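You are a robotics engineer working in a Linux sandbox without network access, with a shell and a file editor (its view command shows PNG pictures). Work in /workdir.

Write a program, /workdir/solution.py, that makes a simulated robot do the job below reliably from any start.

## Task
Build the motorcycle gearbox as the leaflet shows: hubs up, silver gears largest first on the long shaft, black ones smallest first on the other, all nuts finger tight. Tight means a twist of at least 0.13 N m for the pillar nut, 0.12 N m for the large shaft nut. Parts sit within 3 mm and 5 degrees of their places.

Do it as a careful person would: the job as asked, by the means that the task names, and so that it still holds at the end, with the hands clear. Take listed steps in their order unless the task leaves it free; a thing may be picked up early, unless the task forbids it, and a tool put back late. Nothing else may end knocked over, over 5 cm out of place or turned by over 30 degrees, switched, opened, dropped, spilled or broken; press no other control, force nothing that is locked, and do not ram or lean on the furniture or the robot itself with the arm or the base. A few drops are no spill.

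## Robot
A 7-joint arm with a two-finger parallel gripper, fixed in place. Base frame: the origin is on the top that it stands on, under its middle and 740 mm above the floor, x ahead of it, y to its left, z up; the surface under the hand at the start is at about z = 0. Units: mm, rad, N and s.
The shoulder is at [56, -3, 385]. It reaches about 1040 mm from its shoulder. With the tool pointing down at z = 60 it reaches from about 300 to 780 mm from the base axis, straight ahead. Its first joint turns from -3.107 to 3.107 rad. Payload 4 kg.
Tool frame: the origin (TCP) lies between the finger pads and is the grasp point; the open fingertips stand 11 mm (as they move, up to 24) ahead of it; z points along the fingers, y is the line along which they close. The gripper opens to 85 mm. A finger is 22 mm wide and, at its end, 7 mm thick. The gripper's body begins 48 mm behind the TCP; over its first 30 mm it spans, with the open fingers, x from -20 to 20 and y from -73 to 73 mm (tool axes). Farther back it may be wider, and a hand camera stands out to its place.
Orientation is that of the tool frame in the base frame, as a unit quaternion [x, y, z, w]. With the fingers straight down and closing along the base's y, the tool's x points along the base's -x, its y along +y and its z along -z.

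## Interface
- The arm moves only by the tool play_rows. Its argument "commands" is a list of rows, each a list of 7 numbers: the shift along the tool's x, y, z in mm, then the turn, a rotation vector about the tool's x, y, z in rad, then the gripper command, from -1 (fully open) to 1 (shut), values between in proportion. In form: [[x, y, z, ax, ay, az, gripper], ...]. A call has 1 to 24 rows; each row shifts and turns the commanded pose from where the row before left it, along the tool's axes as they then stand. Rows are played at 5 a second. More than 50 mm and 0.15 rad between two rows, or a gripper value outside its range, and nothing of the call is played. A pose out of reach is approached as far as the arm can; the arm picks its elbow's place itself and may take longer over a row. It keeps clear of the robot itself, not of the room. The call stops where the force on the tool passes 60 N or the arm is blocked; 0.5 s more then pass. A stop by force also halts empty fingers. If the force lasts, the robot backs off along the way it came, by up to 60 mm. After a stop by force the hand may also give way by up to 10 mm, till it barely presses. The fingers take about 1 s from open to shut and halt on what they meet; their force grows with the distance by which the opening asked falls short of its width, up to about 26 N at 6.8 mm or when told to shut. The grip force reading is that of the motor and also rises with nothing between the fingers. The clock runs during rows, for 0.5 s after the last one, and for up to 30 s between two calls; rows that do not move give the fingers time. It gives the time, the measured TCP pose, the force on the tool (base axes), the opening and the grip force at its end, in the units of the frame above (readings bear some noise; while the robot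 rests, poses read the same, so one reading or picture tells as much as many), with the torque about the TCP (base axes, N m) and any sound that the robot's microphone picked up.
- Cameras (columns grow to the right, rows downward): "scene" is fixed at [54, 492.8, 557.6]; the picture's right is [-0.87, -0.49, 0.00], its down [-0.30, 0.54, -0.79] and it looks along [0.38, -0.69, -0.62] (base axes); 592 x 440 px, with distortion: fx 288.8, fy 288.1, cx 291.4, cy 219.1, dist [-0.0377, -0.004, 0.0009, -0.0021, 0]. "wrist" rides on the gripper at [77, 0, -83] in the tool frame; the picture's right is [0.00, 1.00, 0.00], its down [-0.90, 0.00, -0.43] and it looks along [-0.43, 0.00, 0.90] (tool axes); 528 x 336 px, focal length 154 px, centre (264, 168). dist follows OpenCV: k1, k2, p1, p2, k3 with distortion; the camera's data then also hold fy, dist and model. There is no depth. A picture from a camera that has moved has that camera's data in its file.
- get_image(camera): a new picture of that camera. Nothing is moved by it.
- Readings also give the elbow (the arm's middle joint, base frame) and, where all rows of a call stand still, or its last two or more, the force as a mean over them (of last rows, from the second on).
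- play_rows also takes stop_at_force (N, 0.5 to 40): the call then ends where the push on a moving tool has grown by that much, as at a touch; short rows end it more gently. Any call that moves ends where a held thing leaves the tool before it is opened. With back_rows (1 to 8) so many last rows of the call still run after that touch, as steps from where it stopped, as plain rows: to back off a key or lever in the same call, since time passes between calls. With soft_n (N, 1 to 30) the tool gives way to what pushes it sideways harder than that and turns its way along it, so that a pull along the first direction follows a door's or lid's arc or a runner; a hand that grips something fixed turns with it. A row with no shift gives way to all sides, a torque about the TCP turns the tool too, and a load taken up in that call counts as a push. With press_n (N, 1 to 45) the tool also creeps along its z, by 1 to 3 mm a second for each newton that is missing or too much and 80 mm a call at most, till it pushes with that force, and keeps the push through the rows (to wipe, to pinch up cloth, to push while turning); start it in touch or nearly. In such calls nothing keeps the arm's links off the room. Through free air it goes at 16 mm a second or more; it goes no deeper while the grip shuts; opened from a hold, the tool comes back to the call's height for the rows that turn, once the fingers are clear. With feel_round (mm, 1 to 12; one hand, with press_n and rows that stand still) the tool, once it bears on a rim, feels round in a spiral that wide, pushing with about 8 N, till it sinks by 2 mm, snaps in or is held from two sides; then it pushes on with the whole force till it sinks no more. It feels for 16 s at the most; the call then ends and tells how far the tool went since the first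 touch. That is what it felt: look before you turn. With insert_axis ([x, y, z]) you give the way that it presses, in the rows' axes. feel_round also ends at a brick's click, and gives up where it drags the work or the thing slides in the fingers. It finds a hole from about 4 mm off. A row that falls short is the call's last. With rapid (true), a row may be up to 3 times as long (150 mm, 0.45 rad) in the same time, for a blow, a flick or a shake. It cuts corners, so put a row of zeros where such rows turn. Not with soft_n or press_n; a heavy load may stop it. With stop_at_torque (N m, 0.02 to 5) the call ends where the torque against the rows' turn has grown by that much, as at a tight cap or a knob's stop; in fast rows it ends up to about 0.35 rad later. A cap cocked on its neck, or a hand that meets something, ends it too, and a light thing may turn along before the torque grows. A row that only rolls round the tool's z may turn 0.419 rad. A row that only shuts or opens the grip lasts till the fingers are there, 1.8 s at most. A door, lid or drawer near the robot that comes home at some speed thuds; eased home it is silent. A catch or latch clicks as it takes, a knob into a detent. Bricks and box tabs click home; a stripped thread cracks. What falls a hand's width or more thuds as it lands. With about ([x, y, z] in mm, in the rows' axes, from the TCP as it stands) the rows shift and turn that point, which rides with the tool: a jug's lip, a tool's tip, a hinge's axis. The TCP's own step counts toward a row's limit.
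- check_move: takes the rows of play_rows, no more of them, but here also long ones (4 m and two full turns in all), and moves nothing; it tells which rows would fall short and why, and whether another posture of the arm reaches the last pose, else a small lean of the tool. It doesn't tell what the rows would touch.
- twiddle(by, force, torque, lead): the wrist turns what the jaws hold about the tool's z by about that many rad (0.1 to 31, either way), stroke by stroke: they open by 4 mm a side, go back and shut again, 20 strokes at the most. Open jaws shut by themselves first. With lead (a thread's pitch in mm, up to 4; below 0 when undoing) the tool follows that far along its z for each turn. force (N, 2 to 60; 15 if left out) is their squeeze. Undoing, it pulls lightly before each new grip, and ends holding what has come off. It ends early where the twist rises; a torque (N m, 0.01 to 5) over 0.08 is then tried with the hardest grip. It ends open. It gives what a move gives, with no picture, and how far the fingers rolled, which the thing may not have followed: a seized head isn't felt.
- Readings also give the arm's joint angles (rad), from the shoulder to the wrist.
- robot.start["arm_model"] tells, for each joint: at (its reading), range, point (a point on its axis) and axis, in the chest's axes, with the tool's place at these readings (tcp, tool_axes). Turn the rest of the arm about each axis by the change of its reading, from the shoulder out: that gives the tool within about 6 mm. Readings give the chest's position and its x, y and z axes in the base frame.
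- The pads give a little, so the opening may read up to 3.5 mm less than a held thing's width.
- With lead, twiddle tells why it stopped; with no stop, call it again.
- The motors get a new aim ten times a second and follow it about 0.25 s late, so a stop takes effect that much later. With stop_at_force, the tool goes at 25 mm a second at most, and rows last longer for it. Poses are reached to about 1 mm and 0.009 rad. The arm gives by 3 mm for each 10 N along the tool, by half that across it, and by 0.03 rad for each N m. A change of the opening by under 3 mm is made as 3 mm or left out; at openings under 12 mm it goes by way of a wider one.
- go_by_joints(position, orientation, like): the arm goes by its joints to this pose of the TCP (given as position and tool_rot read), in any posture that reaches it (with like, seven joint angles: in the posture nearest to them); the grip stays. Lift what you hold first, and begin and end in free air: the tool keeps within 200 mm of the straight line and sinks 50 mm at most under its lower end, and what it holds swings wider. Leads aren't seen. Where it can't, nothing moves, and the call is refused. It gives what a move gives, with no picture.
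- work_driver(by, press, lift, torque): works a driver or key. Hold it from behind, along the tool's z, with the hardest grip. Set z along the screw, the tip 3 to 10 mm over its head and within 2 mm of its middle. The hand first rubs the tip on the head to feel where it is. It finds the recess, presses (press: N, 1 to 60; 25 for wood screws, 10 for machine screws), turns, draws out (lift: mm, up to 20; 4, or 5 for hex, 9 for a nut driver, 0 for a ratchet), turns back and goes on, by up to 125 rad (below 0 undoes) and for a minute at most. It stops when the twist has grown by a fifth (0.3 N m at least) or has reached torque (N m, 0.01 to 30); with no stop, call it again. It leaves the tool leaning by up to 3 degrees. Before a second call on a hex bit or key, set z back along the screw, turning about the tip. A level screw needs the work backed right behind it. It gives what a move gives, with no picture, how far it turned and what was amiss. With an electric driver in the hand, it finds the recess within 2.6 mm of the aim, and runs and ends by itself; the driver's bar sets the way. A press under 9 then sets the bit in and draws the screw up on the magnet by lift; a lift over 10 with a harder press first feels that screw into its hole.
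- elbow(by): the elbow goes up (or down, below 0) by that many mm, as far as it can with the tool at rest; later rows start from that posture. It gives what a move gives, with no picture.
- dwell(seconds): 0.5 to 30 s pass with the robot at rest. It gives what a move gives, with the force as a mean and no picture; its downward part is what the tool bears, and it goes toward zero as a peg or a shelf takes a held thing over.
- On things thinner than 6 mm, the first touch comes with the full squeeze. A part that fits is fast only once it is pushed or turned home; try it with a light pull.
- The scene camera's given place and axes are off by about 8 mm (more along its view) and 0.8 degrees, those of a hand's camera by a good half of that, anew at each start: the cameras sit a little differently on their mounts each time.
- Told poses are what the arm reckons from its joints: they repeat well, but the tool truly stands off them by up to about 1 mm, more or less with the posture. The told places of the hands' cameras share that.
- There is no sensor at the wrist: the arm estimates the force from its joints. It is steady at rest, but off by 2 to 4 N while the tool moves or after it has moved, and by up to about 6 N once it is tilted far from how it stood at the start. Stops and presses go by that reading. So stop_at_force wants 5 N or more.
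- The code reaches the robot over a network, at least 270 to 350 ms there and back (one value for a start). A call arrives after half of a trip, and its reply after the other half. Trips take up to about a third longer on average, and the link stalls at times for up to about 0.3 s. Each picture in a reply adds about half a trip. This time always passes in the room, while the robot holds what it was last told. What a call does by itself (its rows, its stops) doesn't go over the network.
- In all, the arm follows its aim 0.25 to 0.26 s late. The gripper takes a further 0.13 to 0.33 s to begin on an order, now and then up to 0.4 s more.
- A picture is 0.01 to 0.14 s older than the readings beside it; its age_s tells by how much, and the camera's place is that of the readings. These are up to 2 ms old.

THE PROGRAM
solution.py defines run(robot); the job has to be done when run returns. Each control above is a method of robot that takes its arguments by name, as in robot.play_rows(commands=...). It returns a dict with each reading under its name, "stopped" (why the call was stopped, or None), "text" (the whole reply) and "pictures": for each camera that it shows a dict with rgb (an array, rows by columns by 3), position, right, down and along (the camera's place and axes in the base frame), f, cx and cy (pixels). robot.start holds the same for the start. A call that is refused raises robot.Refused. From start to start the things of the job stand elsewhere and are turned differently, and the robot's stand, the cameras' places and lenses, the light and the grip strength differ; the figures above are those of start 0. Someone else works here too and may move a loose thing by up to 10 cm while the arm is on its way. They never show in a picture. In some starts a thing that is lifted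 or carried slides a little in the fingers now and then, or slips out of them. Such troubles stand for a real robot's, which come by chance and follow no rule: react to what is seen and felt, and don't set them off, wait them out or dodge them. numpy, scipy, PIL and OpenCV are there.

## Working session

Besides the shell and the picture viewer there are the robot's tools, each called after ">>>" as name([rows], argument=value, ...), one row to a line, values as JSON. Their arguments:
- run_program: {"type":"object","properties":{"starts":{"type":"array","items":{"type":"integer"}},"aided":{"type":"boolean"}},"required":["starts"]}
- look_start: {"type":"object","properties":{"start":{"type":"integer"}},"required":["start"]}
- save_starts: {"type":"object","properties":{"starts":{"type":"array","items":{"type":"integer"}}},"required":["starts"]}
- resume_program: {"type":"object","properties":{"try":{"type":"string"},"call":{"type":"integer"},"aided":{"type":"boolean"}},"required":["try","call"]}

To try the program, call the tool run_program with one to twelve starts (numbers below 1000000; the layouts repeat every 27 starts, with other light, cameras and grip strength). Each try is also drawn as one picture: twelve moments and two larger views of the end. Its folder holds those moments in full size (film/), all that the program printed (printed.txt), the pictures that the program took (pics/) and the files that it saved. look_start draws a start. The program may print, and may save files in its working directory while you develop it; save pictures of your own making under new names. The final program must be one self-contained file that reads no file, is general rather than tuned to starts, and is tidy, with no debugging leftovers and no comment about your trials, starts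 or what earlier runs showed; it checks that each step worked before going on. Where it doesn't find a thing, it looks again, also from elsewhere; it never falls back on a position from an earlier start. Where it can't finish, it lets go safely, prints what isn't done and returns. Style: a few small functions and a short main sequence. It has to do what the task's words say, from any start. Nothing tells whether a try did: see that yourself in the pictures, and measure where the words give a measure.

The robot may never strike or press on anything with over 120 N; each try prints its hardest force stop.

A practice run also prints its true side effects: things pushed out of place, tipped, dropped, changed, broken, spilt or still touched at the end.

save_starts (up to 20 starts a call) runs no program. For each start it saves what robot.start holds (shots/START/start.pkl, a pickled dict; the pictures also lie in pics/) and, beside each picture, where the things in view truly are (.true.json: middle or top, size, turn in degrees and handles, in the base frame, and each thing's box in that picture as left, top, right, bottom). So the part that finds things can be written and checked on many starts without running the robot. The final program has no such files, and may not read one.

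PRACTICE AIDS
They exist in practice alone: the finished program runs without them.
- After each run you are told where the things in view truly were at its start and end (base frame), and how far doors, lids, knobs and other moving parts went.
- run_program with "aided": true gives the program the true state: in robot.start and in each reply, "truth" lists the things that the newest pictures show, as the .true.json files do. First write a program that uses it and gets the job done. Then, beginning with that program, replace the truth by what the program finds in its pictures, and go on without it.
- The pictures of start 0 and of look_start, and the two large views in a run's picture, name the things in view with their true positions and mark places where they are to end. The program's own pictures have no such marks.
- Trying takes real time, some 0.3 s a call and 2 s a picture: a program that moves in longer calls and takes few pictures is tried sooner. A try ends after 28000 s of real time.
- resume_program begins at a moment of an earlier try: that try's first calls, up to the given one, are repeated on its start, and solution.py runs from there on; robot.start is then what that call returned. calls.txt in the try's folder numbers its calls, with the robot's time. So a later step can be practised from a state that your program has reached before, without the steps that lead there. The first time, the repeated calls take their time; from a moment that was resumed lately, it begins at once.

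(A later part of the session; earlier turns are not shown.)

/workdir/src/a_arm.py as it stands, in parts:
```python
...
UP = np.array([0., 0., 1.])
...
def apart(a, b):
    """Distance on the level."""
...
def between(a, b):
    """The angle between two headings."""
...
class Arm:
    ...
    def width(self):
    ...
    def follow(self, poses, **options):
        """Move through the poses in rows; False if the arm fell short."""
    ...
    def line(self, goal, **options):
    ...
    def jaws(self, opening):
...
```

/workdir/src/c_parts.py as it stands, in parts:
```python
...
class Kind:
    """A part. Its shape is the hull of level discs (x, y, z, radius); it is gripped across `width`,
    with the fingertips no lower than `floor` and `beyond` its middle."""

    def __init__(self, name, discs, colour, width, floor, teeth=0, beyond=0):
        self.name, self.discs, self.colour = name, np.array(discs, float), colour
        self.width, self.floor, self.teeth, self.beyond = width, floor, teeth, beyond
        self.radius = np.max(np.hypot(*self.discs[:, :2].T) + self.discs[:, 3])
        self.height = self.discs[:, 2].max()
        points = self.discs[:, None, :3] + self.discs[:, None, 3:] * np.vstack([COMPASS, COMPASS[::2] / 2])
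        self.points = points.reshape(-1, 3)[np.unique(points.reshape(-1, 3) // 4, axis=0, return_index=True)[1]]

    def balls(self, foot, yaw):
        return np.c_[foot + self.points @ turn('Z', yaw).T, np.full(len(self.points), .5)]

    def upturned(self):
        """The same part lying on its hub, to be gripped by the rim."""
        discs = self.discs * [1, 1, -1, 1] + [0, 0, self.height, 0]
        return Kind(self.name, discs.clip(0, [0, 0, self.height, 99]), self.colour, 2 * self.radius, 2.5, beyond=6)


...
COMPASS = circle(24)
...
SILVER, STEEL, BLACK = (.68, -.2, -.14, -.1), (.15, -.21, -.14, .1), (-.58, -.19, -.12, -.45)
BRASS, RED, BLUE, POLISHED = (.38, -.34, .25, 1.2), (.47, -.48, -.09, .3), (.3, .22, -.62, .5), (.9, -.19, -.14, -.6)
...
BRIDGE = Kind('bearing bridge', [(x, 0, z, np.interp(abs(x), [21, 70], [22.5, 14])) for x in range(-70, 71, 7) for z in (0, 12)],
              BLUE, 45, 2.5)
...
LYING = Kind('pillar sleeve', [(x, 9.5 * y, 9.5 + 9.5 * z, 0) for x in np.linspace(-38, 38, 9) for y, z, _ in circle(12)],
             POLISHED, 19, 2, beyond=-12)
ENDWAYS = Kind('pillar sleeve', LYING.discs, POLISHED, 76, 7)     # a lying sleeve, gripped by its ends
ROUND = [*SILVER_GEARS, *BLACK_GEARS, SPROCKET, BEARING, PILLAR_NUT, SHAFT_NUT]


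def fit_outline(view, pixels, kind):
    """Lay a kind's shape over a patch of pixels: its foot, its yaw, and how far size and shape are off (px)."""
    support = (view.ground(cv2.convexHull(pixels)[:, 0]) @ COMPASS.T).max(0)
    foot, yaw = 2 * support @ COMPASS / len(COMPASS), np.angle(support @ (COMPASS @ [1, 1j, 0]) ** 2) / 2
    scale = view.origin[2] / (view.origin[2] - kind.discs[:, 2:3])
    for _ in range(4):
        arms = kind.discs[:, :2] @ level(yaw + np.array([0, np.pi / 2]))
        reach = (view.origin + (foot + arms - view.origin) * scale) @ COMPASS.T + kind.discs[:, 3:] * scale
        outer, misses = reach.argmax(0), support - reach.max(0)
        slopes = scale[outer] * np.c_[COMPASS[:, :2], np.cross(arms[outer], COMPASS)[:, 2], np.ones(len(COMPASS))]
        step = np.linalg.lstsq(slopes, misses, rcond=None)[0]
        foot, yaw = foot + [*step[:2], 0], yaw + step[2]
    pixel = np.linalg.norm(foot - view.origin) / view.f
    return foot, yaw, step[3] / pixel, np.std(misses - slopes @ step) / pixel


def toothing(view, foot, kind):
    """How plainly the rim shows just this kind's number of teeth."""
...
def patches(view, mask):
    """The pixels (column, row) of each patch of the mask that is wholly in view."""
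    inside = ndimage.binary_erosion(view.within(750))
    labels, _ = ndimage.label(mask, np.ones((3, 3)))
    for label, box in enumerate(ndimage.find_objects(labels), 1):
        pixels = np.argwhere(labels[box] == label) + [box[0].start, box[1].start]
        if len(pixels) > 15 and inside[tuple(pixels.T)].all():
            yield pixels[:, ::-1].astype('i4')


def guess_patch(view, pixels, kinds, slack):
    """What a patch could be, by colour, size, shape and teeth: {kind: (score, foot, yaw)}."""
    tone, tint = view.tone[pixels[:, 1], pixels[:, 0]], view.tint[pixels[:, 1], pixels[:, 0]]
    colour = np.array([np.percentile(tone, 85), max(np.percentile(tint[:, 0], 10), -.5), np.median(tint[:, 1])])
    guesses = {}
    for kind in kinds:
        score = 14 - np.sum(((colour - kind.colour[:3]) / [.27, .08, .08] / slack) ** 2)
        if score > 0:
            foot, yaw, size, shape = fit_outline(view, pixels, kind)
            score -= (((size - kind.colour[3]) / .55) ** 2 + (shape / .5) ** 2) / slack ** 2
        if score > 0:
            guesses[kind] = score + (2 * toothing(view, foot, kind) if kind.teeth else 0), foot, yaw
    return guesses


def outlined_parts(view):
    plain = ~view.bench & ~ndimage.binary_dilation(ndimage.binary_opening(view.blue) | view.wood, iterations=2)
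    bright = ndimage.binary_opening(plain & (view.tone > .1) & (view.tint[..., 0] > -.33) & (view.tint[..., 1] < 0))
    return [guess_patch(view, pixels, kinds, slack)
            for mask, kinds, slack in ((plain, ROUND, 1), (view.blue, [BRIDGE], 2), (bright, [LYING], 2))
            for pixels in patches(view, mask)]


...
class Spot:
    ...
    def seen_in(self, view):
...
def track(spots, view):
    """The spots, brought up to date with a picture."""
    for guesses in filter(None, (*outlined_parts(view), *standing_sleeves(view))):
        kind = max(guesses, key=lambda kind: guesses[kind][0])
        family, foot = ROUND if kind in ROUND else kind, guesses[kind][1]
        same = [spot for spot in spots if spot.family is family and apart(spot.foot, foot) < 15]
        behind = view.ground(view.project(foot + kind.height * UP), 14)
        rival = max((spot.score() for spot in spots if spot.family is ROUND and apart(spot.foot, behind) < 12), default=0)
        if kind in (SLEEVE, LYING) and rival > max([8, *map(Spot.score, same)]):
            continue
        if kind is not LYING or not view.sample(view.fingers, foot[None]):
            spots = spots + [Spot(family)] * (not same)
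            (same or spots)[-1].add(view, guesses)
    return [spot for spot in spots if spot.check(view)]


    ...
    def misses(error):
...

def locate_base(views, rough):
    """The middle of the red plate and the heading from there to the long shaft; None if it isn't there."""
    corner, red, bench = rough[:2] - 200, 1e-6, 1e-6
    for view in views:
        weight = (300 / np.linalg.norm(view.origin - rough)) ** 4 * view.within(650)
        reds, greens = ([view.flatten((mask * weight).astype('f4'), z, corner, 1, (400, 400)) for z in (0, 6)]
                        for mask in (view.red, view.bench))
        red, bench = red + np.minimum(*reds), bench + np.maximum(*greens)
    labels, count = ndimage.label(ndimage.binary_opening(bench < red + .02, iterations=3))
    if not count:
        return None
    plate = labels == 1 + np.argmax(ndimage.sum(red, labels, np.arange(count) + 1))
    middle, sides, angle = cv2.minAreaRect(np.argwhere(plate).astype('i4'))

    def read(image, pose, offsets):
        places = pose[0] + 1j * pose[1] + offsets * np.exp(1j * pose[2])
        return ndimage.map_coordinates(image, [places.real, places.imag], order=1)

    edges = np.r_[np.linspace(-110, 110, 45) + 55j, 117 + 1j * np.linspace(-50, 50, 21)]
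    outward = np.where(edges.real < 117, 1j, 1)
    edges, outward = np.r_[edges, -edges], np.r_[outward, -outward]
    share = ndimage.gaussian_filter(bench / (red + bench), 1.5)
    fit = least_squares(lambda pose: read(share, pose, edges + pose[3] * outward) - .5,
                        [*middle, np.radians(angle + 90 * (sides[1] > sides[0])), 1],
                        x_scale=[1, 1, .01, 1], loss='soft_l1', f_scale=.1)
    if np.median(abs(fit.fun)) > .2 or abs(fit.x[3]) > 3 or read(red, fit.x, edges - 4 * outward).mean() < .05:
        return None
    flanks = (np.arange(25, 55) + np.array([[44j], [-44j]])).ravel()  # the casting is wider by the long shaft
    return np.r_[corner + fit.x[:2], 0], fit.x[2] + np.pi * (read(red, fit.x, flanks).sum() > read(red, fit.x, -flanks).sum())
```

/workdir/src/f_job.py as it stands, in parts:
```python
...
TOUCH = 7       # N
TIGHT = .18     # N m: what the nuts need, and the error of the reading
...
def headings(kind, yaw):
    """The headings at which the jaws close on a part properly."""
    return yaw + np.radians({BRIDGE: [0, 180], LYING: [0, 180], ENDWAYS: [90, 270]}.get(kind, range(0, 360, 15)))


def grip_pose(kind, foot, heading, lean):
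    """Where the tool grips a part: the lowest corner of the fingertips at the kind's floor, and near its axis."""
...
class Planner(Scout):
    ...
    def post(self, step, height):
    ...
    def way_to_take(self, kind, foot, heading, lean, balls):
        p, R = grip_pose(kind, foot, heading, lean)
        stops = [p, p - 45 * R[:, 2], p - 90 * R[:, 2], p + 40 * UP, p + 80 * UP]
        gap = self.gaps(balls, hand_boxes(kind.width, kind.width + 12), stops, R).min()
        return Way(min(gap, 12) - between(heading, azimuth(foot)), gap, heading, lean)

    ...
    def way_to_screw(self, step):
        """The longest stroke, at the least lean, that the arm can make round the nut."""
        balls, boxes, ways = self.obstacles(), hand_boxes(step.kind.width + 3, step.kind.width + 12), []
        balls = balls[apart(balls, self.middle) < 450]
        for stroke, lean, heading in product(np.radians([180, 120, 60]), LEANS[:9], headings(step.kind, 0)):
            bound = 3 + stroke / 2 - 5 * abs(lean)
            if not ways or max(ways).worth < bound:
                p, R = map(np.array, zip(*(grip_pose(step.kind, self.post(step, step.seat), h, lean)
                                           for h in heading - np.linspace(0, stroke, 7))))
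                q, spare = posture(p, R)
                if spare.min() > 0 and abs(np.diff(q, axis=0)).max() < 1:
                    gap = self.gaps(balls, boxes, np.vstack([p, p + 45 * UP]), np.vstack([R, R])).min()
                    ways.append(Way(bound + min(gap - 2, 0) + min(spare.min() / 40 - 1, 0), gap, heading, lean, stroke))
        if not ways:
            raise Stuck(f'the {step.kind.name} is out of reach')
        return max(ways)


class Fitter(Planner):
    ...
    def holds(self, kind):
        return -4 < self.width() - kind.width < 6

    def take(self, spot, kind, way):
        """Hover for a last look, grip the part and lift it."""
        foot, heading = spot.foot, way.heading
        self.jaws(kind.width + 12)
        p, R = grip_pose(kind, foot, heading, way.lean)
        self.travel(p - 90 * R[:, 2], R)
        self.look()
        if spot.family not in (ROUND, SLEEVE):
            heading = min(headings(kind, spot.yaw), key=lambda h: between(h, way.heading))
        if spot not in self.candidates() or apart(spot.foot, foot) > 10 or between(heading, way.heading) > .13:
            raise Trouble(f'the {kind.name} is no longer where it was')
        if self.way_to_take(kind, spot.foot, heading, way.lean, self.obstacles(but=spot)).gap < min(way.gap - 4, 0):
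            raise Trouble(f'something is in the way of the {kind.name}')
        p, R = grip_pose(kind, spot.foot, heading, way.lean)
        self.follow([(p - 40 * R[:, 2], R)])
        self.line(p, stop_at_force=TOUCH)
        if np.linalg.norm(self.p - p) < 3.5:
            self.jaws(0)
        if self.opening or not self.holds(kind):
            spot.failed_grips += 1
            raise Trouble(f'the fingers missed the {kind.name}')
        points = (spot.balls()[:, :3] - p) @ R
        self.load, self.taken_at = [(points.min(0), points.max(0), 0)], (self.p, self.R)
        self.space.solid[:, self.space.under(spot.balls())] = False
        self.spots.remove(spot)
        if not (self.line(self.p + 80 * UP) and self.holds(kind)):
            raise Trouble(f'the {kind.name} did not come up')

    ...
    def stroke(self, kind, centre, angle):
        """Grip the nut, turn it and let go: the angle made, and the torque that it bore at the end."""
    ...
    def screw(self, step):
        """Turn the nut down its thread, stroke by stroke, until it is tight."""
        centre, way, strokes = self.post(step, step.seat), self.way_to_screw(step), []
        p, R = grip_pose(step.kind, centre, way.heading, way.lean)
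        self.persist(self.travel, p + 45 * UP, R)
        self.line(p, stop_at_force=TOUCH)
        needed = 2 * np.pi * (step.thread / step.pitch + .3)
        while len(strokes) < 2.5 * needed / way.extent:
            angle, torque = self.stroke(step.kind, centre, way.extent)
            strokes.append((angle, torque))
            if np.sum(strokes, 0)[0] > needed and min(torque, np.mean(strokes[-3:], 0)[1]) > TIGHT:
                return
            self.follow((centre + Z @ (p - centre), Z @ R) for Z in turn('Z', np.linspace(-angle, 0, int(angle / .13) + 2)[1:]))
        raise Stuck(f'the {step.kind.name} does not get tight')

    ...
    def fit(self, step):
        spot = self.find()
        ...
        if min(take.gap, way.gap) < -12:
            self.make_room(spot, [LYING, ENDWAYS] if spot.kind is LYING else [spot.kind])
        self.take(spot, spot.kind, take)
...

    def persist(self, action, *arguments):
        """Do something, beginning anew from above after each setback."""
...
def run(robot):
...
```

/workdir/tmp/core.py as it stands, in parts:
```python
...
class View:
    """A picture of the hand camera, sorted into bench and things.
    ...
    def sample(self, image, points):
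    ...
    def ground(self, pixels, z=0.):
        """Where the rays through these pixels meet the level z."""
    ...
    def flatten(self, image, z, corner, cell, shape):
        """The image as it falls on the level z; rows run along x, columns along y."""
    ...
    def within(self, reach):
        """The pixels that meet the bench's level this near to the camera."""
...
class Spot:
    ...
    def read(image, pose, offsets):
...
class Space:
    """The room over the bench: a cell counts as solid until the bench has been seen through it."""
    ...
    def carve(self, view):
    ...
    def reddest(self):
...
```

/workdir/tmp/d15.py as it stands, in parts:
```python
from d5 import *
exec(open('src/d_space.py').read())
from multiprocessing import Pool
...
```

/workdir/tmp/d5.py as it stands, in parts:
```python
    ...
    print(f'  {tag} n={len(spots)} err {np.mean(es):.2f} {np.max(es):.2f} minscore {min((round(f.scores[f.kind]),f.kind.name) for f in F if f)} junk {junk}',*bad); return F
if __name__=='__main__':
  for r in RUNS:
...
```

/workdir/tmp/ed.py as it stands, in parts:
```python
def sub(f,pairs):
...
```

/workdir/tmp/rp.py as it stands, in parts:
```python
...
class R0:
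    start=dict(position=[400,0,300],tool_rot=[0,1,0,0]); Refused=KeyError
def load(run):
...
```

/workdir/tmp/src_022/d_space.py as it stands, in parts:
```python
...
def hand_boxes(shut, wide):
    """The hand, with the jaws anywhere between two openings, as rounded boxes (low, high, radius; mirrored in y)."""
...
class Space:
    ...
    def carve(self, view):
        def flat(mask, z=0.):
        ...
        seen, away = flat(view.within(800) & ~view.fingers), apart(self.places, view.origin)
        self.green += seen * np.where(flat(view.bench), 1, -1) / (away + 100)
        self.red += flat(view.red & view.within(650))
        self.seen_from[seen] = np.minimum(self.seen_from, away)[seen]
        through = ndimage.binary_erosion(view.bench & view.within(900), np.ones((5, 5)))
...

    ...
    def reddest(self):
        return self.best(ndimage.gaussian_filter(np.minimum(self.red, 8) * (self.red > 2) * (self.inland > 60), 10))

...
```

View /workdir/tmp/m.png

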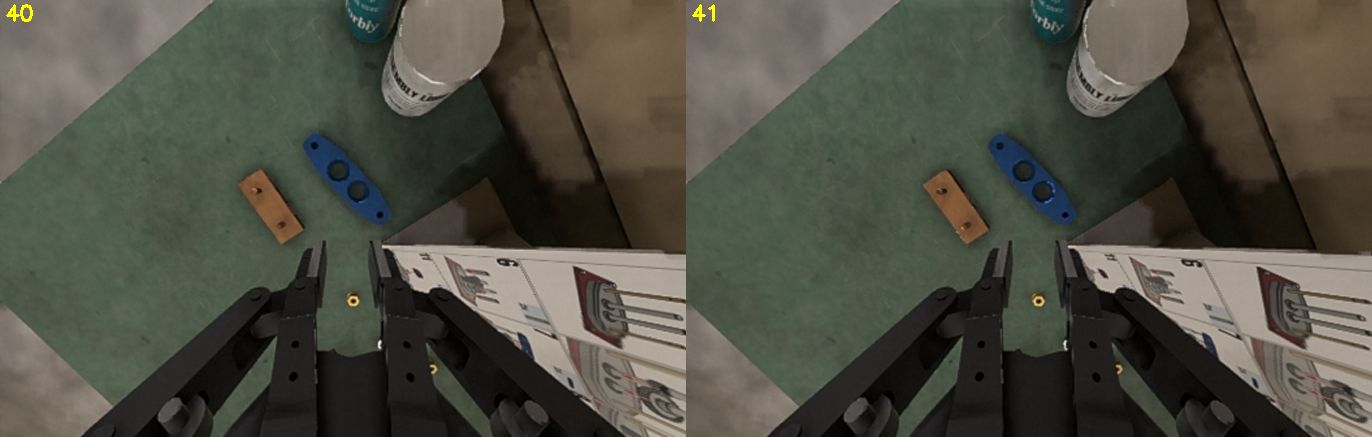

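```bash
cd /workdir; cat > tmp/nuts.py <<'E'
import sys,re,glob
for f in sorted(sum((glob.glob(f'/workdir/runs/{a}*/log.txt') for a in sys.argv[1:]),[])):
    L=open(f).read().split('\n'); out=[]; cur=[]
    for l in L:
        if 'way_to_screw' in l: out.append('\n  '+l.strip()[15:]+' '); cur=[]
        m=re.match(r' *\. \d+ (\d+)r (\{.*?\})? .* Mz=(\S+) w=(\S+)',l)
        if m: cur.append((m[2],float(m[4]),'stopped' in l))
        m=re.search(r'stroke -> (\S+) (\S+)',l)
        if m:
            i=[k for k,c in enumerate(cur) if c[0] and 'torque' in c[0]][0]
            out.append(f"{cur[i-1][1]:.1f}>{cur[-2][1]:.1f}{'!' if cur[i][2] else ''}/{float(m[2])*100:.0f} "); cur=[]
    print(f.split('/')[-2],''.join(out))
E
python tmp/nuts.py 025_start197 025_start189 025_start192 025_start198 025_start200 025_start203
```

```text
025_start189 
   (gap 2.5 h30 l0 z3.1) 20.8>20.8/7 20.8>20.8!/2 21.1>21.1/2 21.1>21.1/3 17.2>16.8!/1 16.8>16.8/0 16.8>16.8/2 16.8>16.8/0 16.8>16.8/2 16.8>16.8/0 16.8>16.8!/1 19.1>16.8!/7 17.2>16.8!/17 19.1>17.2!/35 
   (gap 2.5 h30 l0 z3.1) 20.1>19.5/6 19.5>19.5/7 19.5>19.5/1 19.5>19.5/8 19.5>19.5/1 19.5>19.1/1 19.5>19.1/14 19.1>19.1/1 19.1>19.1/3 19.1>16.8/3 16.8>16.8!/0 16.8>16.8!/-5 16.8>17.2/20 17.2>17.2!/46 
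   (gap 2.5 h30 l0 z3.1) 26.4>26.4!/1 26.1>24.8/1 24.8>24.8/2 24.8>24.8/2 24.8>24.8/9 24.8>22.1!/-8 25.1>25.1/9 25.1>25.1/5 25.1>25.1/1 25.1>24.8/1 24.8>24.8/8 24.8>22.1/-5 22.1>22.1!/6 22.1>22.4!/75 
025_start192 
   (gap 2.5 h90 l0 z3.1) 21.3>21.3/9 21.3>21.3/4 21.3>21.3/4 21.3>21.3/2 21.3>21.3/12 21.3>18.7/1 18.5>16.9/3 17.2>16.9/18 16.9>16.9/11 16.9>16.9/-9 16.9>16.9/-5 16.9>17.2/4 17.2>17.9/-7 17.7>19.5!/13 18.5>17.7!/33 18.5>18.7!/2 18.5>17.7!/31 
   (gap 2.5 h105 l0 z3.1) 20.3>19.5/2 19.5>19.5/-5 19.5>19.5/1 19.5>19.5/1 19.5>19.5/-4 19.2>17.9/-4 18.7>17.9/3 17.9>17.2/4 17.2>17.2/-2 16.9>16.9/2 16.9>16.9/1 16.9>17.2!/26 17.2>19.2!/3 17.7>18.5!/14 17.9>17.7!/31 17.9>19.5!/5 17.9>19.2!/1 18.5>17.7!/51 
   (gap 2.5 h90 l0 z3.1) 26.5>25.2/-8 24.7>24.7/11 24.7>24.7!/2 26.8>26.8/-6 26.8>26.8/-1 26.8>22.1/2 23.1>23.1/2 23.7>23.1/-2 23.1>22.9/7 22.1>22.1/3 22.1>22.1/-3 22.1>22.1!/20 22.1>24.4!/28 22.9>22.9!/45 
025_start197 
   (gap 2.5 h45 l-8 z2.1) 20.1>19.5/1 20.8>19.5/-2 21.1>19.5/3 21.1>19.5/2 16.7>16.7/-1 21.1>19.5/4 19.5>19.5/1 19.2>16.7/6 16.7>16.7/5 19.2>16.7/8 19.5>19.5/4 17.1>17.1/5 17.1>17.1/-3 16.7>16.7/5 19.5>0.0!/-3 16.7>16.7/0 16.7>16.7/1 19.5>16.7/4 17.1>17.1/0 16.7>16.7/2 17.1>16.7/-1 17.1>17.1/-1 16.7>16.7/0 16.7>16.7/6 17.1>17.1/5 16.7>17.1/1 17.1>17.1/3 17.1>17.1/3 16.7>16.7/3 16.7>17.1/3 17.1>10.8/-9 19.2>17.1!/14 19.5>17.1!/23 19.5>19.5!/2 19.5>18.3!/22 19.5>19.5/12 19.5>18.3!/21 
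   (gap 2.5 h45 l0 z3.1) 20.5>19.5/2 19.5>19.5/-2 19.5>19.5/-1 19.5>19.5/-1 19.5>19.5/6 19.5>19.5/-1 19.5>18.0/-1 18.0>17.1/-1 16.7>16.7/3 16.7>16.7/4 16.7>16.7/2 16.7>17.1!/24 17.1>17.7!/27 17.1>19.5!/4 17.7>19.5!/-4 17.7>17.7/-14 17.7>17.7!/26 17.7>19.2!/0 18.0>19.2!/2 18.0>19.2!/1 18.0>19.5!/6 18.0>19.2!/4 18.0>19.2!/-0 18.3>18.0!/23 18.3>18.9!/18 18.3>19.5!/4 18.3>18.3/-8 18.3>19.2!/7 18.3>18.3/-7 18.3>19.2!/-4 
025_start198 
   (gap 2.5 h45 l0 z3.1) 20.9>19.6/10 19.6>19.6!/4 20.0>19.6/1 19.6>19.6/-1 20.9>19.6/0 21.2>21.2!/1 20.9>19.6!/11 19.6>16.7/-1 18.0>16.7!/4 18.7>16.7/1 19.6>19.6/1 19.6>19.6/0 19.6>19.6/2 19.6>19.6/1 19.6>17.3!/22 17.3>16.7/-7 16.7>17.6!/28 16.7>19.6!/-11 17.3>17.3/-17 17.3>17.6!/24 17.3>17.6!/29 17.3>17.3/-16 17.3>17.6!/29 17.3>19.6!/3 17.6>17.6!/27 
   (gap 2.5 h75 l-8 z2.1) 20.0>19.6/2 20.9>19.6/1 20.9>19.6/3 19.6>17.3/5 21.2>21.2!/-6 18.7>16.7/1 20.9>19.6/3 16.7>16.7/4 16.7>16.7!/0 19.6>19.6/4 19.6>16.7/2 16.7>16.7/2 16.7>16.7/3 16.7>16.7/3 16.7>16.7!/2 16.7>16.7/-1 16.7>16.7!/-0 19.3>16.7/1 16.7>16.7/4 16.7>16.7/3 16.7>16.7!/23 17.6>18.4!/23 17.3>17.3!/32 
   (gap 2.5 h45 l0 z3.1) 26.8>26.8/2 26.8>25.2/-2 25.2>24.8/1 26.8>26.8/0 26.8>26.8!/5 26.5>24.8/2 24.8>24.8/2 24.8>22.0/-2 22.0>22.0/2 22.0>22.0!/2 25.2>22.0/-4 22.0>22.0/2 22.0>22.0/3 22.0>22.0!/4 25.2>25.2!/3 24.8>25.2!/10 24.8>22.3!/-10 24.8>22.3!/43 24.8>22.9!/39 
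025_start200 
   (gap 2.5 h30 l0 z3.1) 20.4>19.5/8 19.5>19.5/6 19.5>19.5/6 19.5>19.5/10 19.5>19.5/1 19.5>19.5/17 19.5>19.5/-3 19.1>19.1!/2 19.5>19.5!/-1 16.8>16.8/2 16.8>16.8/0 17.2>16.8/6 17.2>17.2/29 17.2>17.2!/45 
   (gap 2.5 h30 l0 z3.1) 19.5>19.5/10 19.5>19.5!/2 21.2>20.8/7 21.2>20.8!/1 19.5>19.5/13 19.5>19.5!/10 19.5>19.5/5 19.1>19.1/2 19.1>19.1/5 19.1>19.1!/7 16.8>16.8/2 16.8>16.8/-1 16.8>16.8!/-1 19.1>18.5!/35 19.1>17.6!/-15 19.1>17.2!/43 
   (gap 2.5 h30 l0 z3.1) 26.5>26.5/-1 26.5>26.0/3 26.0>25.6/-3 25.6>25.2/-5 25.2>25.2/9 25.2>25.2/9 25.2>25.2!/3 25.6>25.2/7 25.2>25.2/5 25.2>25.2!/1 22.1>22.1/7 22.1>22.1/8 22.1>22.5!/73 
025_start203 
   (gap 2.5 h75 l0 z3.1) 21.2>20.8/7 21.2>20.8/1 21.2>21.2/-1 21.2>20.8!/-2 21.2>19.2/0 19.2>18.8/1 18.8>16.8/-3 16.8>16.8!/1 19.5>19.5/-2 19.5>19.5/8 19.5>19.5!/0 16.8>16.8/1 16.8>17.2!/47 18.0>18.0!/47 
   (gap 2.5 h90 l0 z3.1) 21.2>21.2/2 21.2>21.2/6 21.2>21.2/8 21.2>21.2/11 21.2>16.8/1 17.2>16.8/-9 17.2>16.8/-6 16.8>16.8/2 16.8>16.8/5 16.8>16.8/8 16.8>16.8/2 16.8>16.8!/26 16.8>16.8!/34 
   (gap 2.5 h75 l0 z3.1) 25.5>25.2/7 25.2>25.2/9 25.2>25.2/7 25.2>25.2/9 25.2>25.2/5 25.2>25.2/4 24.8>24.8/7 24.8>24.8/3 24.8>24.8/2 24.8>24.8/8 24.8>24.8/10 24.5>22.5!/57 
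```

```bash
cd /workdir; cat > tmp/crop.py <<'E'
# crop.py RUN x y [first last]: the nearest views of a place
from rp import *
def near(run,xy,n=4,lo=0,hi=None):
    P,mid,yaw,m=load(run); t=np.r_[xy,5.]; out=[]
    for i,p in list(enumerate(P))[lo:hi]:
        A=np.array([p['right'],p['down'],p['along']]); c=A@(t-p['position'])
        if c[2]<50: continue
        u,v=c[:2]/c[2]*p['f']+[p['cx'],p['cy']]
        if 30<u<498 and 20<v<310 and not (v>170 and abs(u-264)<v-115): out.append((np.linalg.norm(c),i,u,v))
    res=[]
    for o in sorted(out):
        if all(np.linalg.norm(np.array(P[o[1]]['position'])-P[r[1]]['position'])>25 for r in res): res.append(o)
    ims=[]
    for d,i,u,v in res[:n]:
        im=cv2.getRectSubPix(P[i]['rgb'],(80,60),(u,v)); im=cv2.resize(im,None,fx=4,fy=4,interpolation=cv2.INTER_CUBIC)
        cv2.putText(im,f'{run[-3:]} #{i} d{d:.0f}',(5,18),0,.55,(255,255,0),1); ims.append(im)
    while len(ims)<n: ims.append(np.zeros((240,320,3),'u1'))
    return np.hstack(ims)
if __name__=='__main__':
    rows=[]
    for a in sys.argv[1:]:
        r,x,y,*w=a.split(','); rows.append(near(r,[float(x),float(y)],4,*map(int,w)))
    Image.fromarray(np.vstack(rows)).save('/workdir/tmp/m.png')
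E
grep -n "fit shaft bearing" runs/025_start194/log.txt | head -8 | cut -c1-100; cd tmp; python crop.py 025_start194,325,381,70 025_start206,506,-24 025_start208,469,94 025_start209,328,289
```

```text
322: fit shaft bearing@21 [call 247 t=554 pic 51]
338: fit shaft bearing@21 [call 259 t=577 pic 53]
357: fit shaft bearing@21 [call 271 t=598 pic 55]
381: fit shaft bearing@-21 [call 288 t=630 pic 57]
397: fit shaft bearing@-21 [call 300 t=651 pic 59]
436: fit shaft bearing@-21 [call 342 t=739 pic 76]
479: fit shaft bearing@-21 [call 391 t=842 pic 94]
520: fit shaft bearing@-21 [call 439 t=944 pic 113]
```

View /workdir/tmp/m.png

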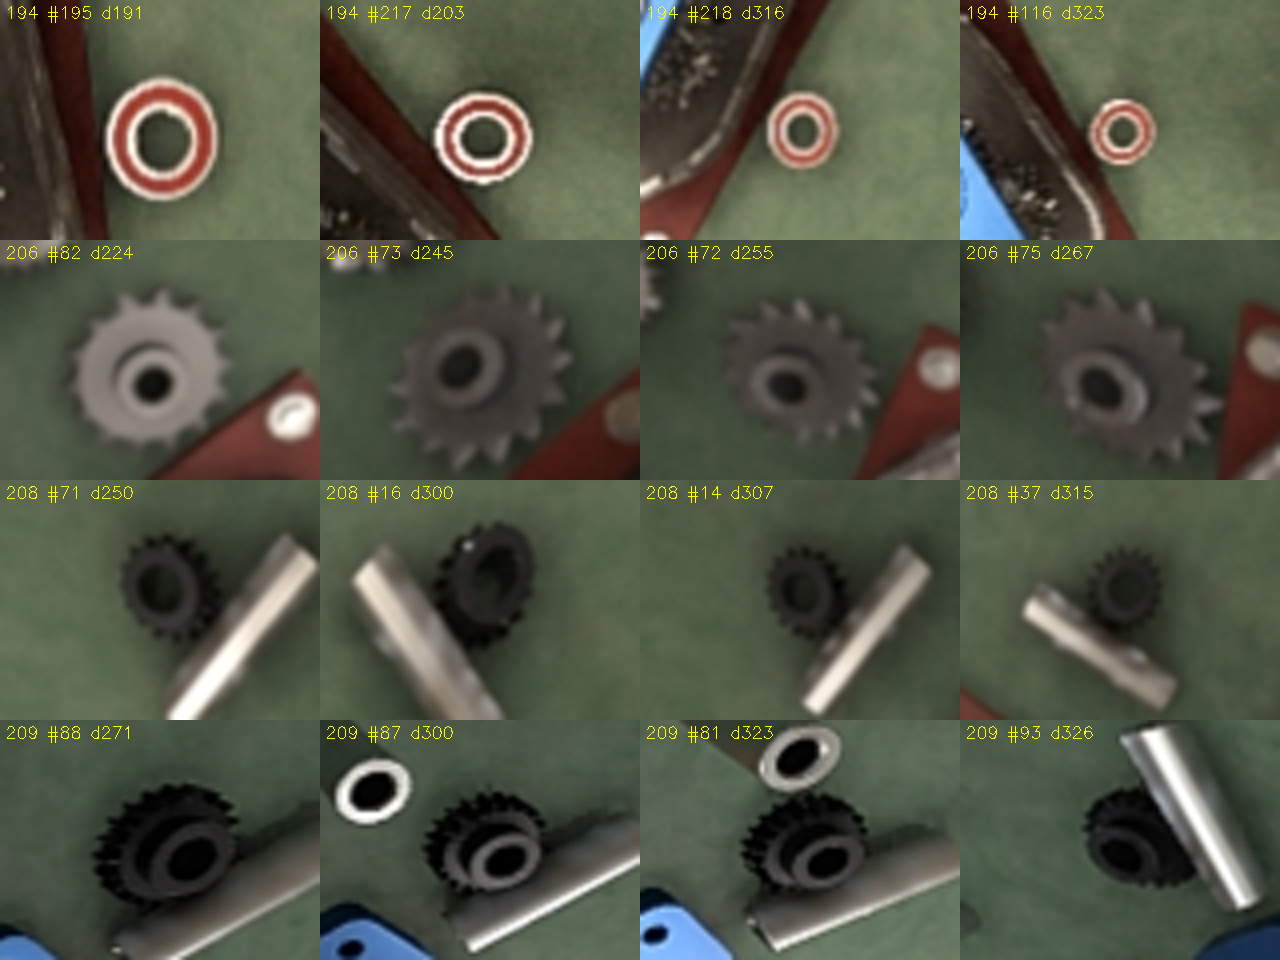

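```bash
cd /workdir; cp -r src tmp/src_025; cat tmp/ed.py; cd tmp; cat > ch1.py <<'E'
from ed import sub
sub('c_parts.py',[
('''    """A part. Its shape is the hull of level discs (x, y, z, radius); it is gripped across `width`,
    with the fingertips no lower than `floor` and `beyond` its middle."""

    def __init__(self, name, discs, colour, width, floor, teeth=0, beyond=0):
        self.name, self.discs, self.colour = name, np.array(discs, float), colour
        self.width, self.floor, self.teeth, self.beyond = width, floor, teeth, beyond
''','''    """A part. Its shape is the hull of level discs (x, y, z, radius). It is gripped across `width` by jaws
    opened `play` wider, with the fingertips no lower than `floor` and `beyond` its middle."""

    def __init__(self, name, discs, colour, width, floor, teeth=0, beyond=0, play=12):
        self.name, self.discs, self.colour, self.teeth = name, np.array(discs, float), colour, teeth
        self.width, self.gape, self.floor, self.beyond = width, width + play, floor, beyond
'''),
('''ROUND = [*SILVER''','''ASKEW = Kind('bearing bridge', BRIDGE.discs, BLUE, 45, 2.5, play=35)     # the bridge, gripped at a slant
ROUND = [*SILVER'''),
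('''def fit_outline(view, pixels, kind):
    """Lay a kind's shape over a patch of pixels: its foot, its yaw, and how far size and shape are off (px)."""''',
'''def fit_outline(view, pixels, free, kind):
    """Lay a kind's shape over the free sides of a patch: its foot, its yaw, and how far size and shape are off (px)."""'''),
('''        step = np.linalg.lstsq(slopes, misses, rcond=None)[0]''','''        step = np.linalg.lstsq(slopes[free], misses[free], rcond=None)[0]'''),
('''np.std(misses - slopes @ step) / pixel''','''np.std((misses - slopes @ step)[free]) / pixel'''),
('''    """The pixels (column, row) of each patch of the mask that is wholly in view."""''',
 '''    """Each patch of the mask that is wholly in view: its pixels (column, row), and its free sides, which are all."""'''),
('''            yield pixels[:, ::-1].astype('i4')


def guess_patch(view, pixels, kinds, slack):''','''            yield pixels[:, ::-1].astype('i4'), np.ones(len(COMPASS), bool)


def bulges(view, mask):
    """Each round stretch of the mask that touches something else: its pixels and its free sides."""
    cell, corner = 1.5, view.origin[:2] - 300
    gaps, _ = ndimage.label(view.flatten((~mask).astype('u1'), 6, corner, cell, (400, 400)))
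    depth = cell * ndimage.distance_transform_edt((gaps == 0) | (np.bincount(gaps.ravel())[gaps] < 200))
    pixels = np.argwhere(mask & ~view.fingers)[:, ::-1].astype('i4')
    points = view.ground(pixels, 6)
    for peak in np.argwhere((depth == ndimage.maximum_filter(depth, 9)) & (depth > 7) & (depth < 36)):
        middle, radius = np.r_[corner + cell * peak, 6], 1.2 * depth[tuple(peak)] + 2
        ring = middle + (radius + 2) * COMPASS
        free = ndimage.minimum_filter(view.sample(view.bench, ring), 3, mode='wrap')
        if .5 <= free.mean() < 1 and view.sample(~view.fingers, ring).all():
            yield pixels[apart(points, middle) < radius], free


def guess_patch(view, pixels, free, kinds, slack):'''),
('''fit_outline(view, pixels, kind)
''','''fit_outline(view, pixels, free, kind)
'''),
('''            guesses[kind] = score + (2 * toothing(view, foot, kind) if kind.teeth else 0), foot, yaw''',
'''            guesses[kind] = free.mean() * (score + (2 * toothing(view, foot, kind) if kind.teeth else 0)), foot, yaw'''),
('''    return [guess_patch(view, pixels, kinds, slack)
            for mask, kinds, slack in ((plain, ROUND, 1), (view.blue, [BRIDGE], 2), (bright, [LYING], 2))
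            for pixels in patches(view, mask)]''',
'''    searches = ((patches(view, plain), ROUND, 1), (bulges(view, plain), ROUND, 1),
                (patches(view, view.blue), [BRIDGE], 2), (patches(view, bright), [LYING], 2))
    return [guess_patch(view, *patch, kinds, slack) for found, kinds, slack in searches for patch in found]'''),
('''        if kind is not LYING or not view.sample(view.fingers, foot[None]):
''','''        if not (same and same[-1].seen_in(view)) and not (kind is LYING and view.sample(view.fingers, foot[None])):
'''),
(('def locate_base','    flanks ='),'''def locate_base(views, rough):
    """The middle of the red plate and the heading from there to the long shaft; None if it isn't there."""
    corner, red, bench = rough[:2] - 200, 1e-6, 1e-6
    for view in views:
        weight = (300 / np.linalg.norm(view.origin - rough)) ** 4 * view.within(650)
        reds, greens = ([view.flatten((mask * weight).astype('f4'), z, corner, 1, (400, 400)) for z in (0, 6)]
                        for mask in (view.red, view.bench))
        red, bench = red + np.minimum(*reds), bench + np.maximum(*greens)
    edges = np.r_[np.linspace(-110, 110, 45) + 55j, 117 + 1j * np.linspace(-50, 50, 21)]
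    outward = np.where(edges.real < 117, 1j, 1)
    edges, outward = np.r_[edges, -edges], np.r_[outward, -outward]

    def best_match(angle):
        """How well an outline at this angle can have bench outside and red inside (up to 2), and the pose."""
        kernel = np.zeros((281, 281))
        for side in 1, -1:
            places = (edges + 3 * side * outward) * np.exp(1j * angle) + 140.5 + 140.5j
            kernel[places.real.astype(int), places.imag.astype(int)] = side / len(edges)
        match = cv2.filter2D((bench - red) / (bench + red + .05), -1, kernel, borderType=cv2.BORDER_CONSTANT)
        return match.max(), *np.unravel_index(match.argmax(), match.shape), angle

    def read(image, pose, offsets):
        places = pose[0] + 1j * pose[1] + offsets * np.exp(1j * pose[2])
        return ndimage.map_coordinates(image, [places.real, places.imag], order=1)

    match, *pose = max(map(best_match, np.radians(range(0, 180, 2))))
    share = ndimage.gaussian_filter(bench / (red + bench), 1.5)
    fit = least_squares(lambda pose: read(share, pose, edges + pose[3] * outward) - .5, [*pose, 1],
                        x_scale=[1, 1, .01, 1], loss='soft_l1', f_scale=.1)
    locate_base.info = match, np.median(abs(fit.fun)), fit.x[3]
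    if match < 1.3 or np.median(abs(fit.fun)) > .2 or abs(fit.x[3]) > 3:
        return None
'''),
])
sub('d_space.py',[
('''        self.green += seen * np.where(flat(view.bench), 1, -1) / (away + 100)
        self.red += flat(view.red & view.within(650))
''','''        self.green += seen * np.where(flat(view.bench), 1, -1) / (away + 100)
        self.red += seen * np.where(flat(view.red), 1, -1) / (away + 100)
'''),
('''np.minimum(self.red, 8) * (self.red > 2) * (self.inland > 60), 10))''','''1. * (self.red > 0) * (self.inland > 60), 10))'''),
])
sub('f_job.py',[
('''    return yaw + np.radians({BRIDGE: [0, 180], LYING: [0, 180], ENDWAYS: [90, 270]}.get(kind, range(0, 360, 15)))''',
'''    degrees = {BRIDGE: [0, 180], ASKEW: [-27, 27, 153, 207], LYING: [0, 180], ENDWAYS: [90, 270]}
    return yaw + np.radians(degrees.get(kind, range(0, 360, 15)))'''),
('hand_boxes(kind.width, kind.width + 12), stops','hand_boxes(kind.width, kind.gape), stops'),
('hand_boxes(step.kind.width + 3, step.kind.width + 12), []','hand_boxes(step.kind.width + 3, step.kind.gape), []'),
('return -4 < self.width() - kind.width < 6','return kind.width - 4 < self.width() < kind.gape - 6'),
('''        self.jaws(kind.width + 12)
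        p, R''','''        self.jaws(kind.gape)
        p, R'''),
('''        self.jaws(kind.width + 12)
        return -made''','''        self.jaws(kind.gape)
        return -made'''),
('''[LYING, ENDWAYS] if spot.kind is LYING else [spot.kind])''','''[spot.kind, *{LYING: [ENDWAYS], BRIDGE: [ASKEW]}.get(spot.kind, [])])'''),
(('''        centre, way, strokes = self.post''','''            self.follow((centre + Z'''),'''        centre, way, torques = self.post(step, step.seat), self.way_to_screw(step), [0]
        p, R = grip_pose(step.kind, centre, way.heading, way.lean)
        self.persist(self.travel, p + 45 * UP, R)
        self.line(p, stop_at_force=TOUCH)
        to_go = 2 * np.pi * (step.thread / step.pitch + .3)
        for _ in range(int(3 * to_go / way.extent)):
            angle, torque = self.stroke(step.kind, centre, way.extent)
            to_go -= angle
            if to_go < 0 and min(torque, max(torques[-4:])) > TIGHT:
                return
            torques.append(torque)
'''),
])
E
python ch1.py; ./build.sh; sed -n '/def screw/,/does not get/p' ../src/f_job.py; sed -n '/locate_base.info/,$p' ../src/c_parts.py
```

```text
def sub(f,pairs):
    f='/workdir/src/'+f; s=open(f).read()
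    for a,b in pairs:
        if isinstance(a,tuple): i=s.index(a[0]); a=s[i:s.index(a[1],i) if a[1] else None]
        assert a in s,a
        s=s.replace(a,b)
    open(f,'w').write(s)
1175 solution.py
    def screw(self, step):
        """Turn the nut down its thread, stroke by stroke, until it is tight."""
        centre, way, torques = self.post(step, step.seat), self.way_to_screw(step), [0]
        p, R = grip_pose(step.kind, centre, way.heading, way.lean)
        self.persist(self.travel, p + 45 * UP, R)
        self.line(p, stop_at_force=TOUCH)
        to_go = 2 * np.pi * (step.thread / step.pitch + .3)
        for _ in range(int(3 * to_go / way.extent)):
            angle, torque = self.stroke(step.kind, centre, way.extent)
            to_go -= angle
            if to_go < 0 and min(torque, max(torques[-4:])) > TIGHT:
                return
            torques.append(torque)
            self.follow((centre + Z @ (p - centre), Z @ R) for Z in turn('Z', np.linspace(-angle, 0, int(angle / .13) + 2)[1:]))
        raise Stuck(f'the {step.kind.name} does not get tight')
    locate_base.info = match, np.median(abs(fit.fun)), fit.x[3]
    if match < 1.3 or np.median(abs(fit.fun)) > .2 or abs(fit.x[3]) > 3:
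        return None
    flanks = (np.arange(25, 55) + np.array([[44j], [-44j]])).ravel()  # the casting is wider by the long shaft
    return np.r_[corner + fit.x[:2], 0], fit.x[2] + np.pi * (read(red, fit.x, flanks).sum() > read(red, fit.x, -flanks).sum())
```

```bash
cd /workdir/tmp; nproc; cat > e4.py <<'E'
from rp import *
import glob,time,multiprocessing as mp
def one(run):
    try: P,mid,yaw,m=load(run)
    except Exception as e: return None
    L=open(f'/workdir/runs/{run}/log.txt').read()
    mm=re.search(r'\n fit .*?pic (\d+)',L); n=int(mm[1]) if mm else len(P)
    n=min(n,60 if run[-3:]=='204' else 30)
    truth=[(a,np.array(b.split(),float)) for a,b in re.findall(r'<([a-z ]+) \[(.*?)\]',[l for l in L.split('\n') if 'PARTS' in l][0])]
    V=[View(p,m) for p in P[:n]]; S=Space(); r=[]
    for v in V: S.carve(v); r.append(S.reddest())
    b=locate_base(V,r[min(8,n-1)]); info=locate_base.info
    bad=[];good=0;t=time.time()
    for i,v in enumerate(V):
        plain = ~v.bench & ~ndimage.binary_dilation(ndimage.binary_opening(v.blue) | v.wood, iterations=2)
        for px,free in bulges(v,plain):
            g=guess_patch(v,px,free,ROUND,1)
            if g:
                k=max(g,key=lambda k:g[k][0]); d,nm=min((apart(f,g[k][1]),nm) for nm,f in truth)
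                if d<8 and nm==k.name: good+=1
                elif g[k][0]>3: bad.append(f'{i}:{k.name[:14]}/{g[k][0]:.0f}~{nm[:14]}@{d:.0f}')
    return f"{run[-3:]} rough {apart(r[min(8,n-1)],mid):.0f},{apart(r[-1],mid):.0f} {np.array(info)} " + (f"d{apart(b[0],mid):.1f} a{np.degrees(between(b[1],yaw)):.1f}" if b else 'NONE')+f" t{(time.time()-t)/n:.2f} good {good} bad {len(bad)} {bad[:3]}"
runs=[r.split('/')[-2] for r in sorted(glob.glob('/workdir/runs/02[2-5]*/pics.pkl'))]
with mp.Pool(4) as p:
    for o in p.imap(one,runs):
        if o: print(o)
E
OMP_NUM_THREADS=1 OPENBLAS_NUM_THREADS=1 python e4.py
```

```text
2
136 rough 41,62 [1.83 0.06 1.08] d0.1 a0.0 t0.03 good 8 bad 7 ['16:pillar nut/7~pillar nut@102', '16:pillar nut/6~pillar nut@102', '16:pillar nut/6~pillar nut@102']
139 rough 57,62 [1.82 0.06 1.13] d0.1 a0.0 t0.04 good 10 bad 1 ['4:large shaft nu/5~smallest black@1']
141 rough 67,59 [1.92 0.06 0.79] d0.1 a0.0 t0.04 good 13 bad 9 ['2:pillar nut/6~largest black @69', '9:large shaft nu/9~smallest black@1', '13:large shaft nu/11~smallest black@1']
142 rough 53,69 [1.83 0.05 1.16] d0.0 a0.0 t0.04 good 9 bad 6 ['10:pillar nut/6~small black ge@47', '14:smallest silve/7~large black ge@2', '16:smallest silve/5~shaft bearing@1']
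145 rough 41,57 [1.91 0.07 0.95] d0.1 a0.0 t0.08 good 8 bad 8 ['4:large shaft nu/9~smallest black@1', '14:pillar nut/5~large silver g@64', '14:pillar nut/5~large silver g@64']
147 rough 44,60 [1.94 0.04 0.76] d0.0 a0.0 t0.04 good 10 bad 3 ['10:large shaft nu/6~smallest black@2', '18:pillar nut/3~shaft bearing@75', '18:pillar nut/5~shaft bearing@74']
148 rough 43,48 [1.87 0.04 1.06] d0.0 a0.0 t0.02 good 14 bad 8 ['3:large shaft nu/8~smallest black@2', '4:large shaft nu/8~smallest black@2', '4:large shaft nu/9~smallest black@2']
151 rough 65,56 [1.94 0.06 0.85] d0.0 a0.0 t0.07 good 28 bad 3 ['0:large shaft nu/7~smallest black@0', '3:pillar nut/6~smallest black@49', '13:pillar nut/6~bearing bridge@110']
153 rough 35,66 [1.81 0.07 0.93] d0.1 a0.0 t0.04 good 7 bad 9 ['1:pillar nut/9~pillar nut@40', '4:smallest black/11~small black ge@0', '10:pillar nut/5~shaft bearing@57']
156 rough 64,71 [1.71 0.08 0.99] d0.0 a0.0 t0.05 good 5 bad 10 ['1:large shaft nu/9~smallest black@2', '5:smallest silve/8~pillar sleeve@17', '5:smallest silve/7~pillar sleeve@16']
157 rough 70,48 [1.81 0.09 0.53] d0.2 a0.0 t0.05 good 12 bad 3 ['17:largest silver/8~large silver g@4', '17:large shaft nu/4~smallest black@3', '20:pillar nut/4~front sprocket@181']
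159 rough 44,60 [1.94 0.05 1.07] d0.2 a0.0 t0.04 good 17 bad 5 ['2:pillar nut/6~smallest black@6', '18:smallest black/7~large shaft nu@2', '19:pillar nut/3~front sprocket@50']
164 rough 61,68 [1.97 0.04 0.44] d0.2 a0.0 t0.05 good 13 bad 14 ['13:pillar nut/5~shaft bearing@87', '17:pillar nut/7~shaft bearing@51', '17:pillar nut/7~shaft bearing@51']
167 rough 58,67 [1.9  0.05 0.81] d0.1 a0.1 t0.05 good 22 bad 13 ['14:small black ge/9~large black ge@3', '14:pillar nut/7~smallest silve@68', '17:pillar nut/6~smallest silve@62']
170 rough 70,70 [1.88 0.06 0.77] d0.1 a0.0 t0.05 good 27 bad 9 ['8:pillar nut/7~small silver g@54', '13:smallest black/8~large shaft nu@2', '15:large silver g/11~front sprocket@5']
171 rough 42,51 [1.87 0.05 0.91] d0.2 a0.0 t0.05 good 27 bad 8 ['2:pillar nut/4~smallest silve@121', '11:large shaft nu/9~smallest black@2', '11:pillar nut/6~smallest black@73']
189 rough 67,67 [1.88 0.06 1.06] d0.0 a0.0 t0.04 good 7 bad 4 ['12:smallest silve/8~shaft bearing@2', '13:pillar nut/4~smallest black@38', '13:pillar nut/6~smallest black@34']
191 rough 44,66 [1.94 0.05 0.92] d0.0 a0.0 t0.05 good 13 bad 10 ['8:large shaft nu/8~smallest black@2', '10:front sprocket/8~largest silver@3', '14:pillar nut/4~shaft bearing@62']
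192 rough 63,47 [1.86 0.05 0.66] d0.0 a0.0 t0.04 good 15 bad 6 ['5:smallest silve/7~small silver g@2', '7:large shaft nu/8~smallest black@1', '9:smallest silve/3~pillar sleeve@47']
194 rough 48,48 [1.95 0.06 0.85] d0.1 a0.0 t0.06 good 14 bad 13 ['4:pillar nut/4~small silver g@80', '4:pillar nut/5~small silver g@80', '4:pillar nut/6~small silver g@79']
197 rough 49,62 [1.76 0.07 1.04] d0.1 a0.0 t0.05 good 14 bad 5 ['15:large silver g/10~front sprocket@4', '15:pillar nut/6~front sprocket@53', '15:pillar nut/5~front sprocket@55']
198 rough 47,45 [1.87 0.04 1.01] d0.1 a0.0 t0.04 good 11 bad 13 ['4:pillar nut/4~shaft bearing@103', '12:large shaft nu/10~smallest black@2', '12:pillar nut/4~small black ge@66']
200 rough 64,58 [1.89 0.03 1.16] d0.1 a0.0 t0.05 good 12 bad 1 ['5:large shaft nu/9~smallest black@1']
203 rough 52,68 [1.95 0.04 1.02] d0.1 a0.0 t0.05 good 16 bad 4 ['2:large shaft nu/6~small black ge@7', '19:pillar nut/6~small silver g@136', '19:pillar nut/7~small silver g@138']
204 rough 324,324 [1.86 0.05 0.98] d328.4 a173.8 t0.02 good 8 bad 26 ['5:large shaft nu/9~smallest black@2', '11:pillar nut/5~smallest silve@74', '16:pillar nut/3~small silver g@53']
206 rough 60,54 [1.89 0.05 0.87] d0.1 a0.0 t0.06 good 5 bad 13 ['0:front sprocket/13~large silver g@81', '0:front sprocket/12~large silver g@81', '1:large black ge/10~largest black @1']
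208 rough 57,62 [1.87 0.06 0.7 ] d0.1 a0.0 t0.07 good 23 bad 33 ['1:smallest silve/11~shaft bearing@1', '2:small black ge/8~pillar sleeve@26', '5:small black ge/6~pillar sleeve@24']
209 rough 58,55 [1.9  0.04 0.89] d0.1 a0.0 t0.03 good 21 bad 23 ['0:small silver g/7~pillar sleeve@32', '0:small silver g/7~pillar sleeve@31', '1:large black ge/6~pillar sleeve@31']
```

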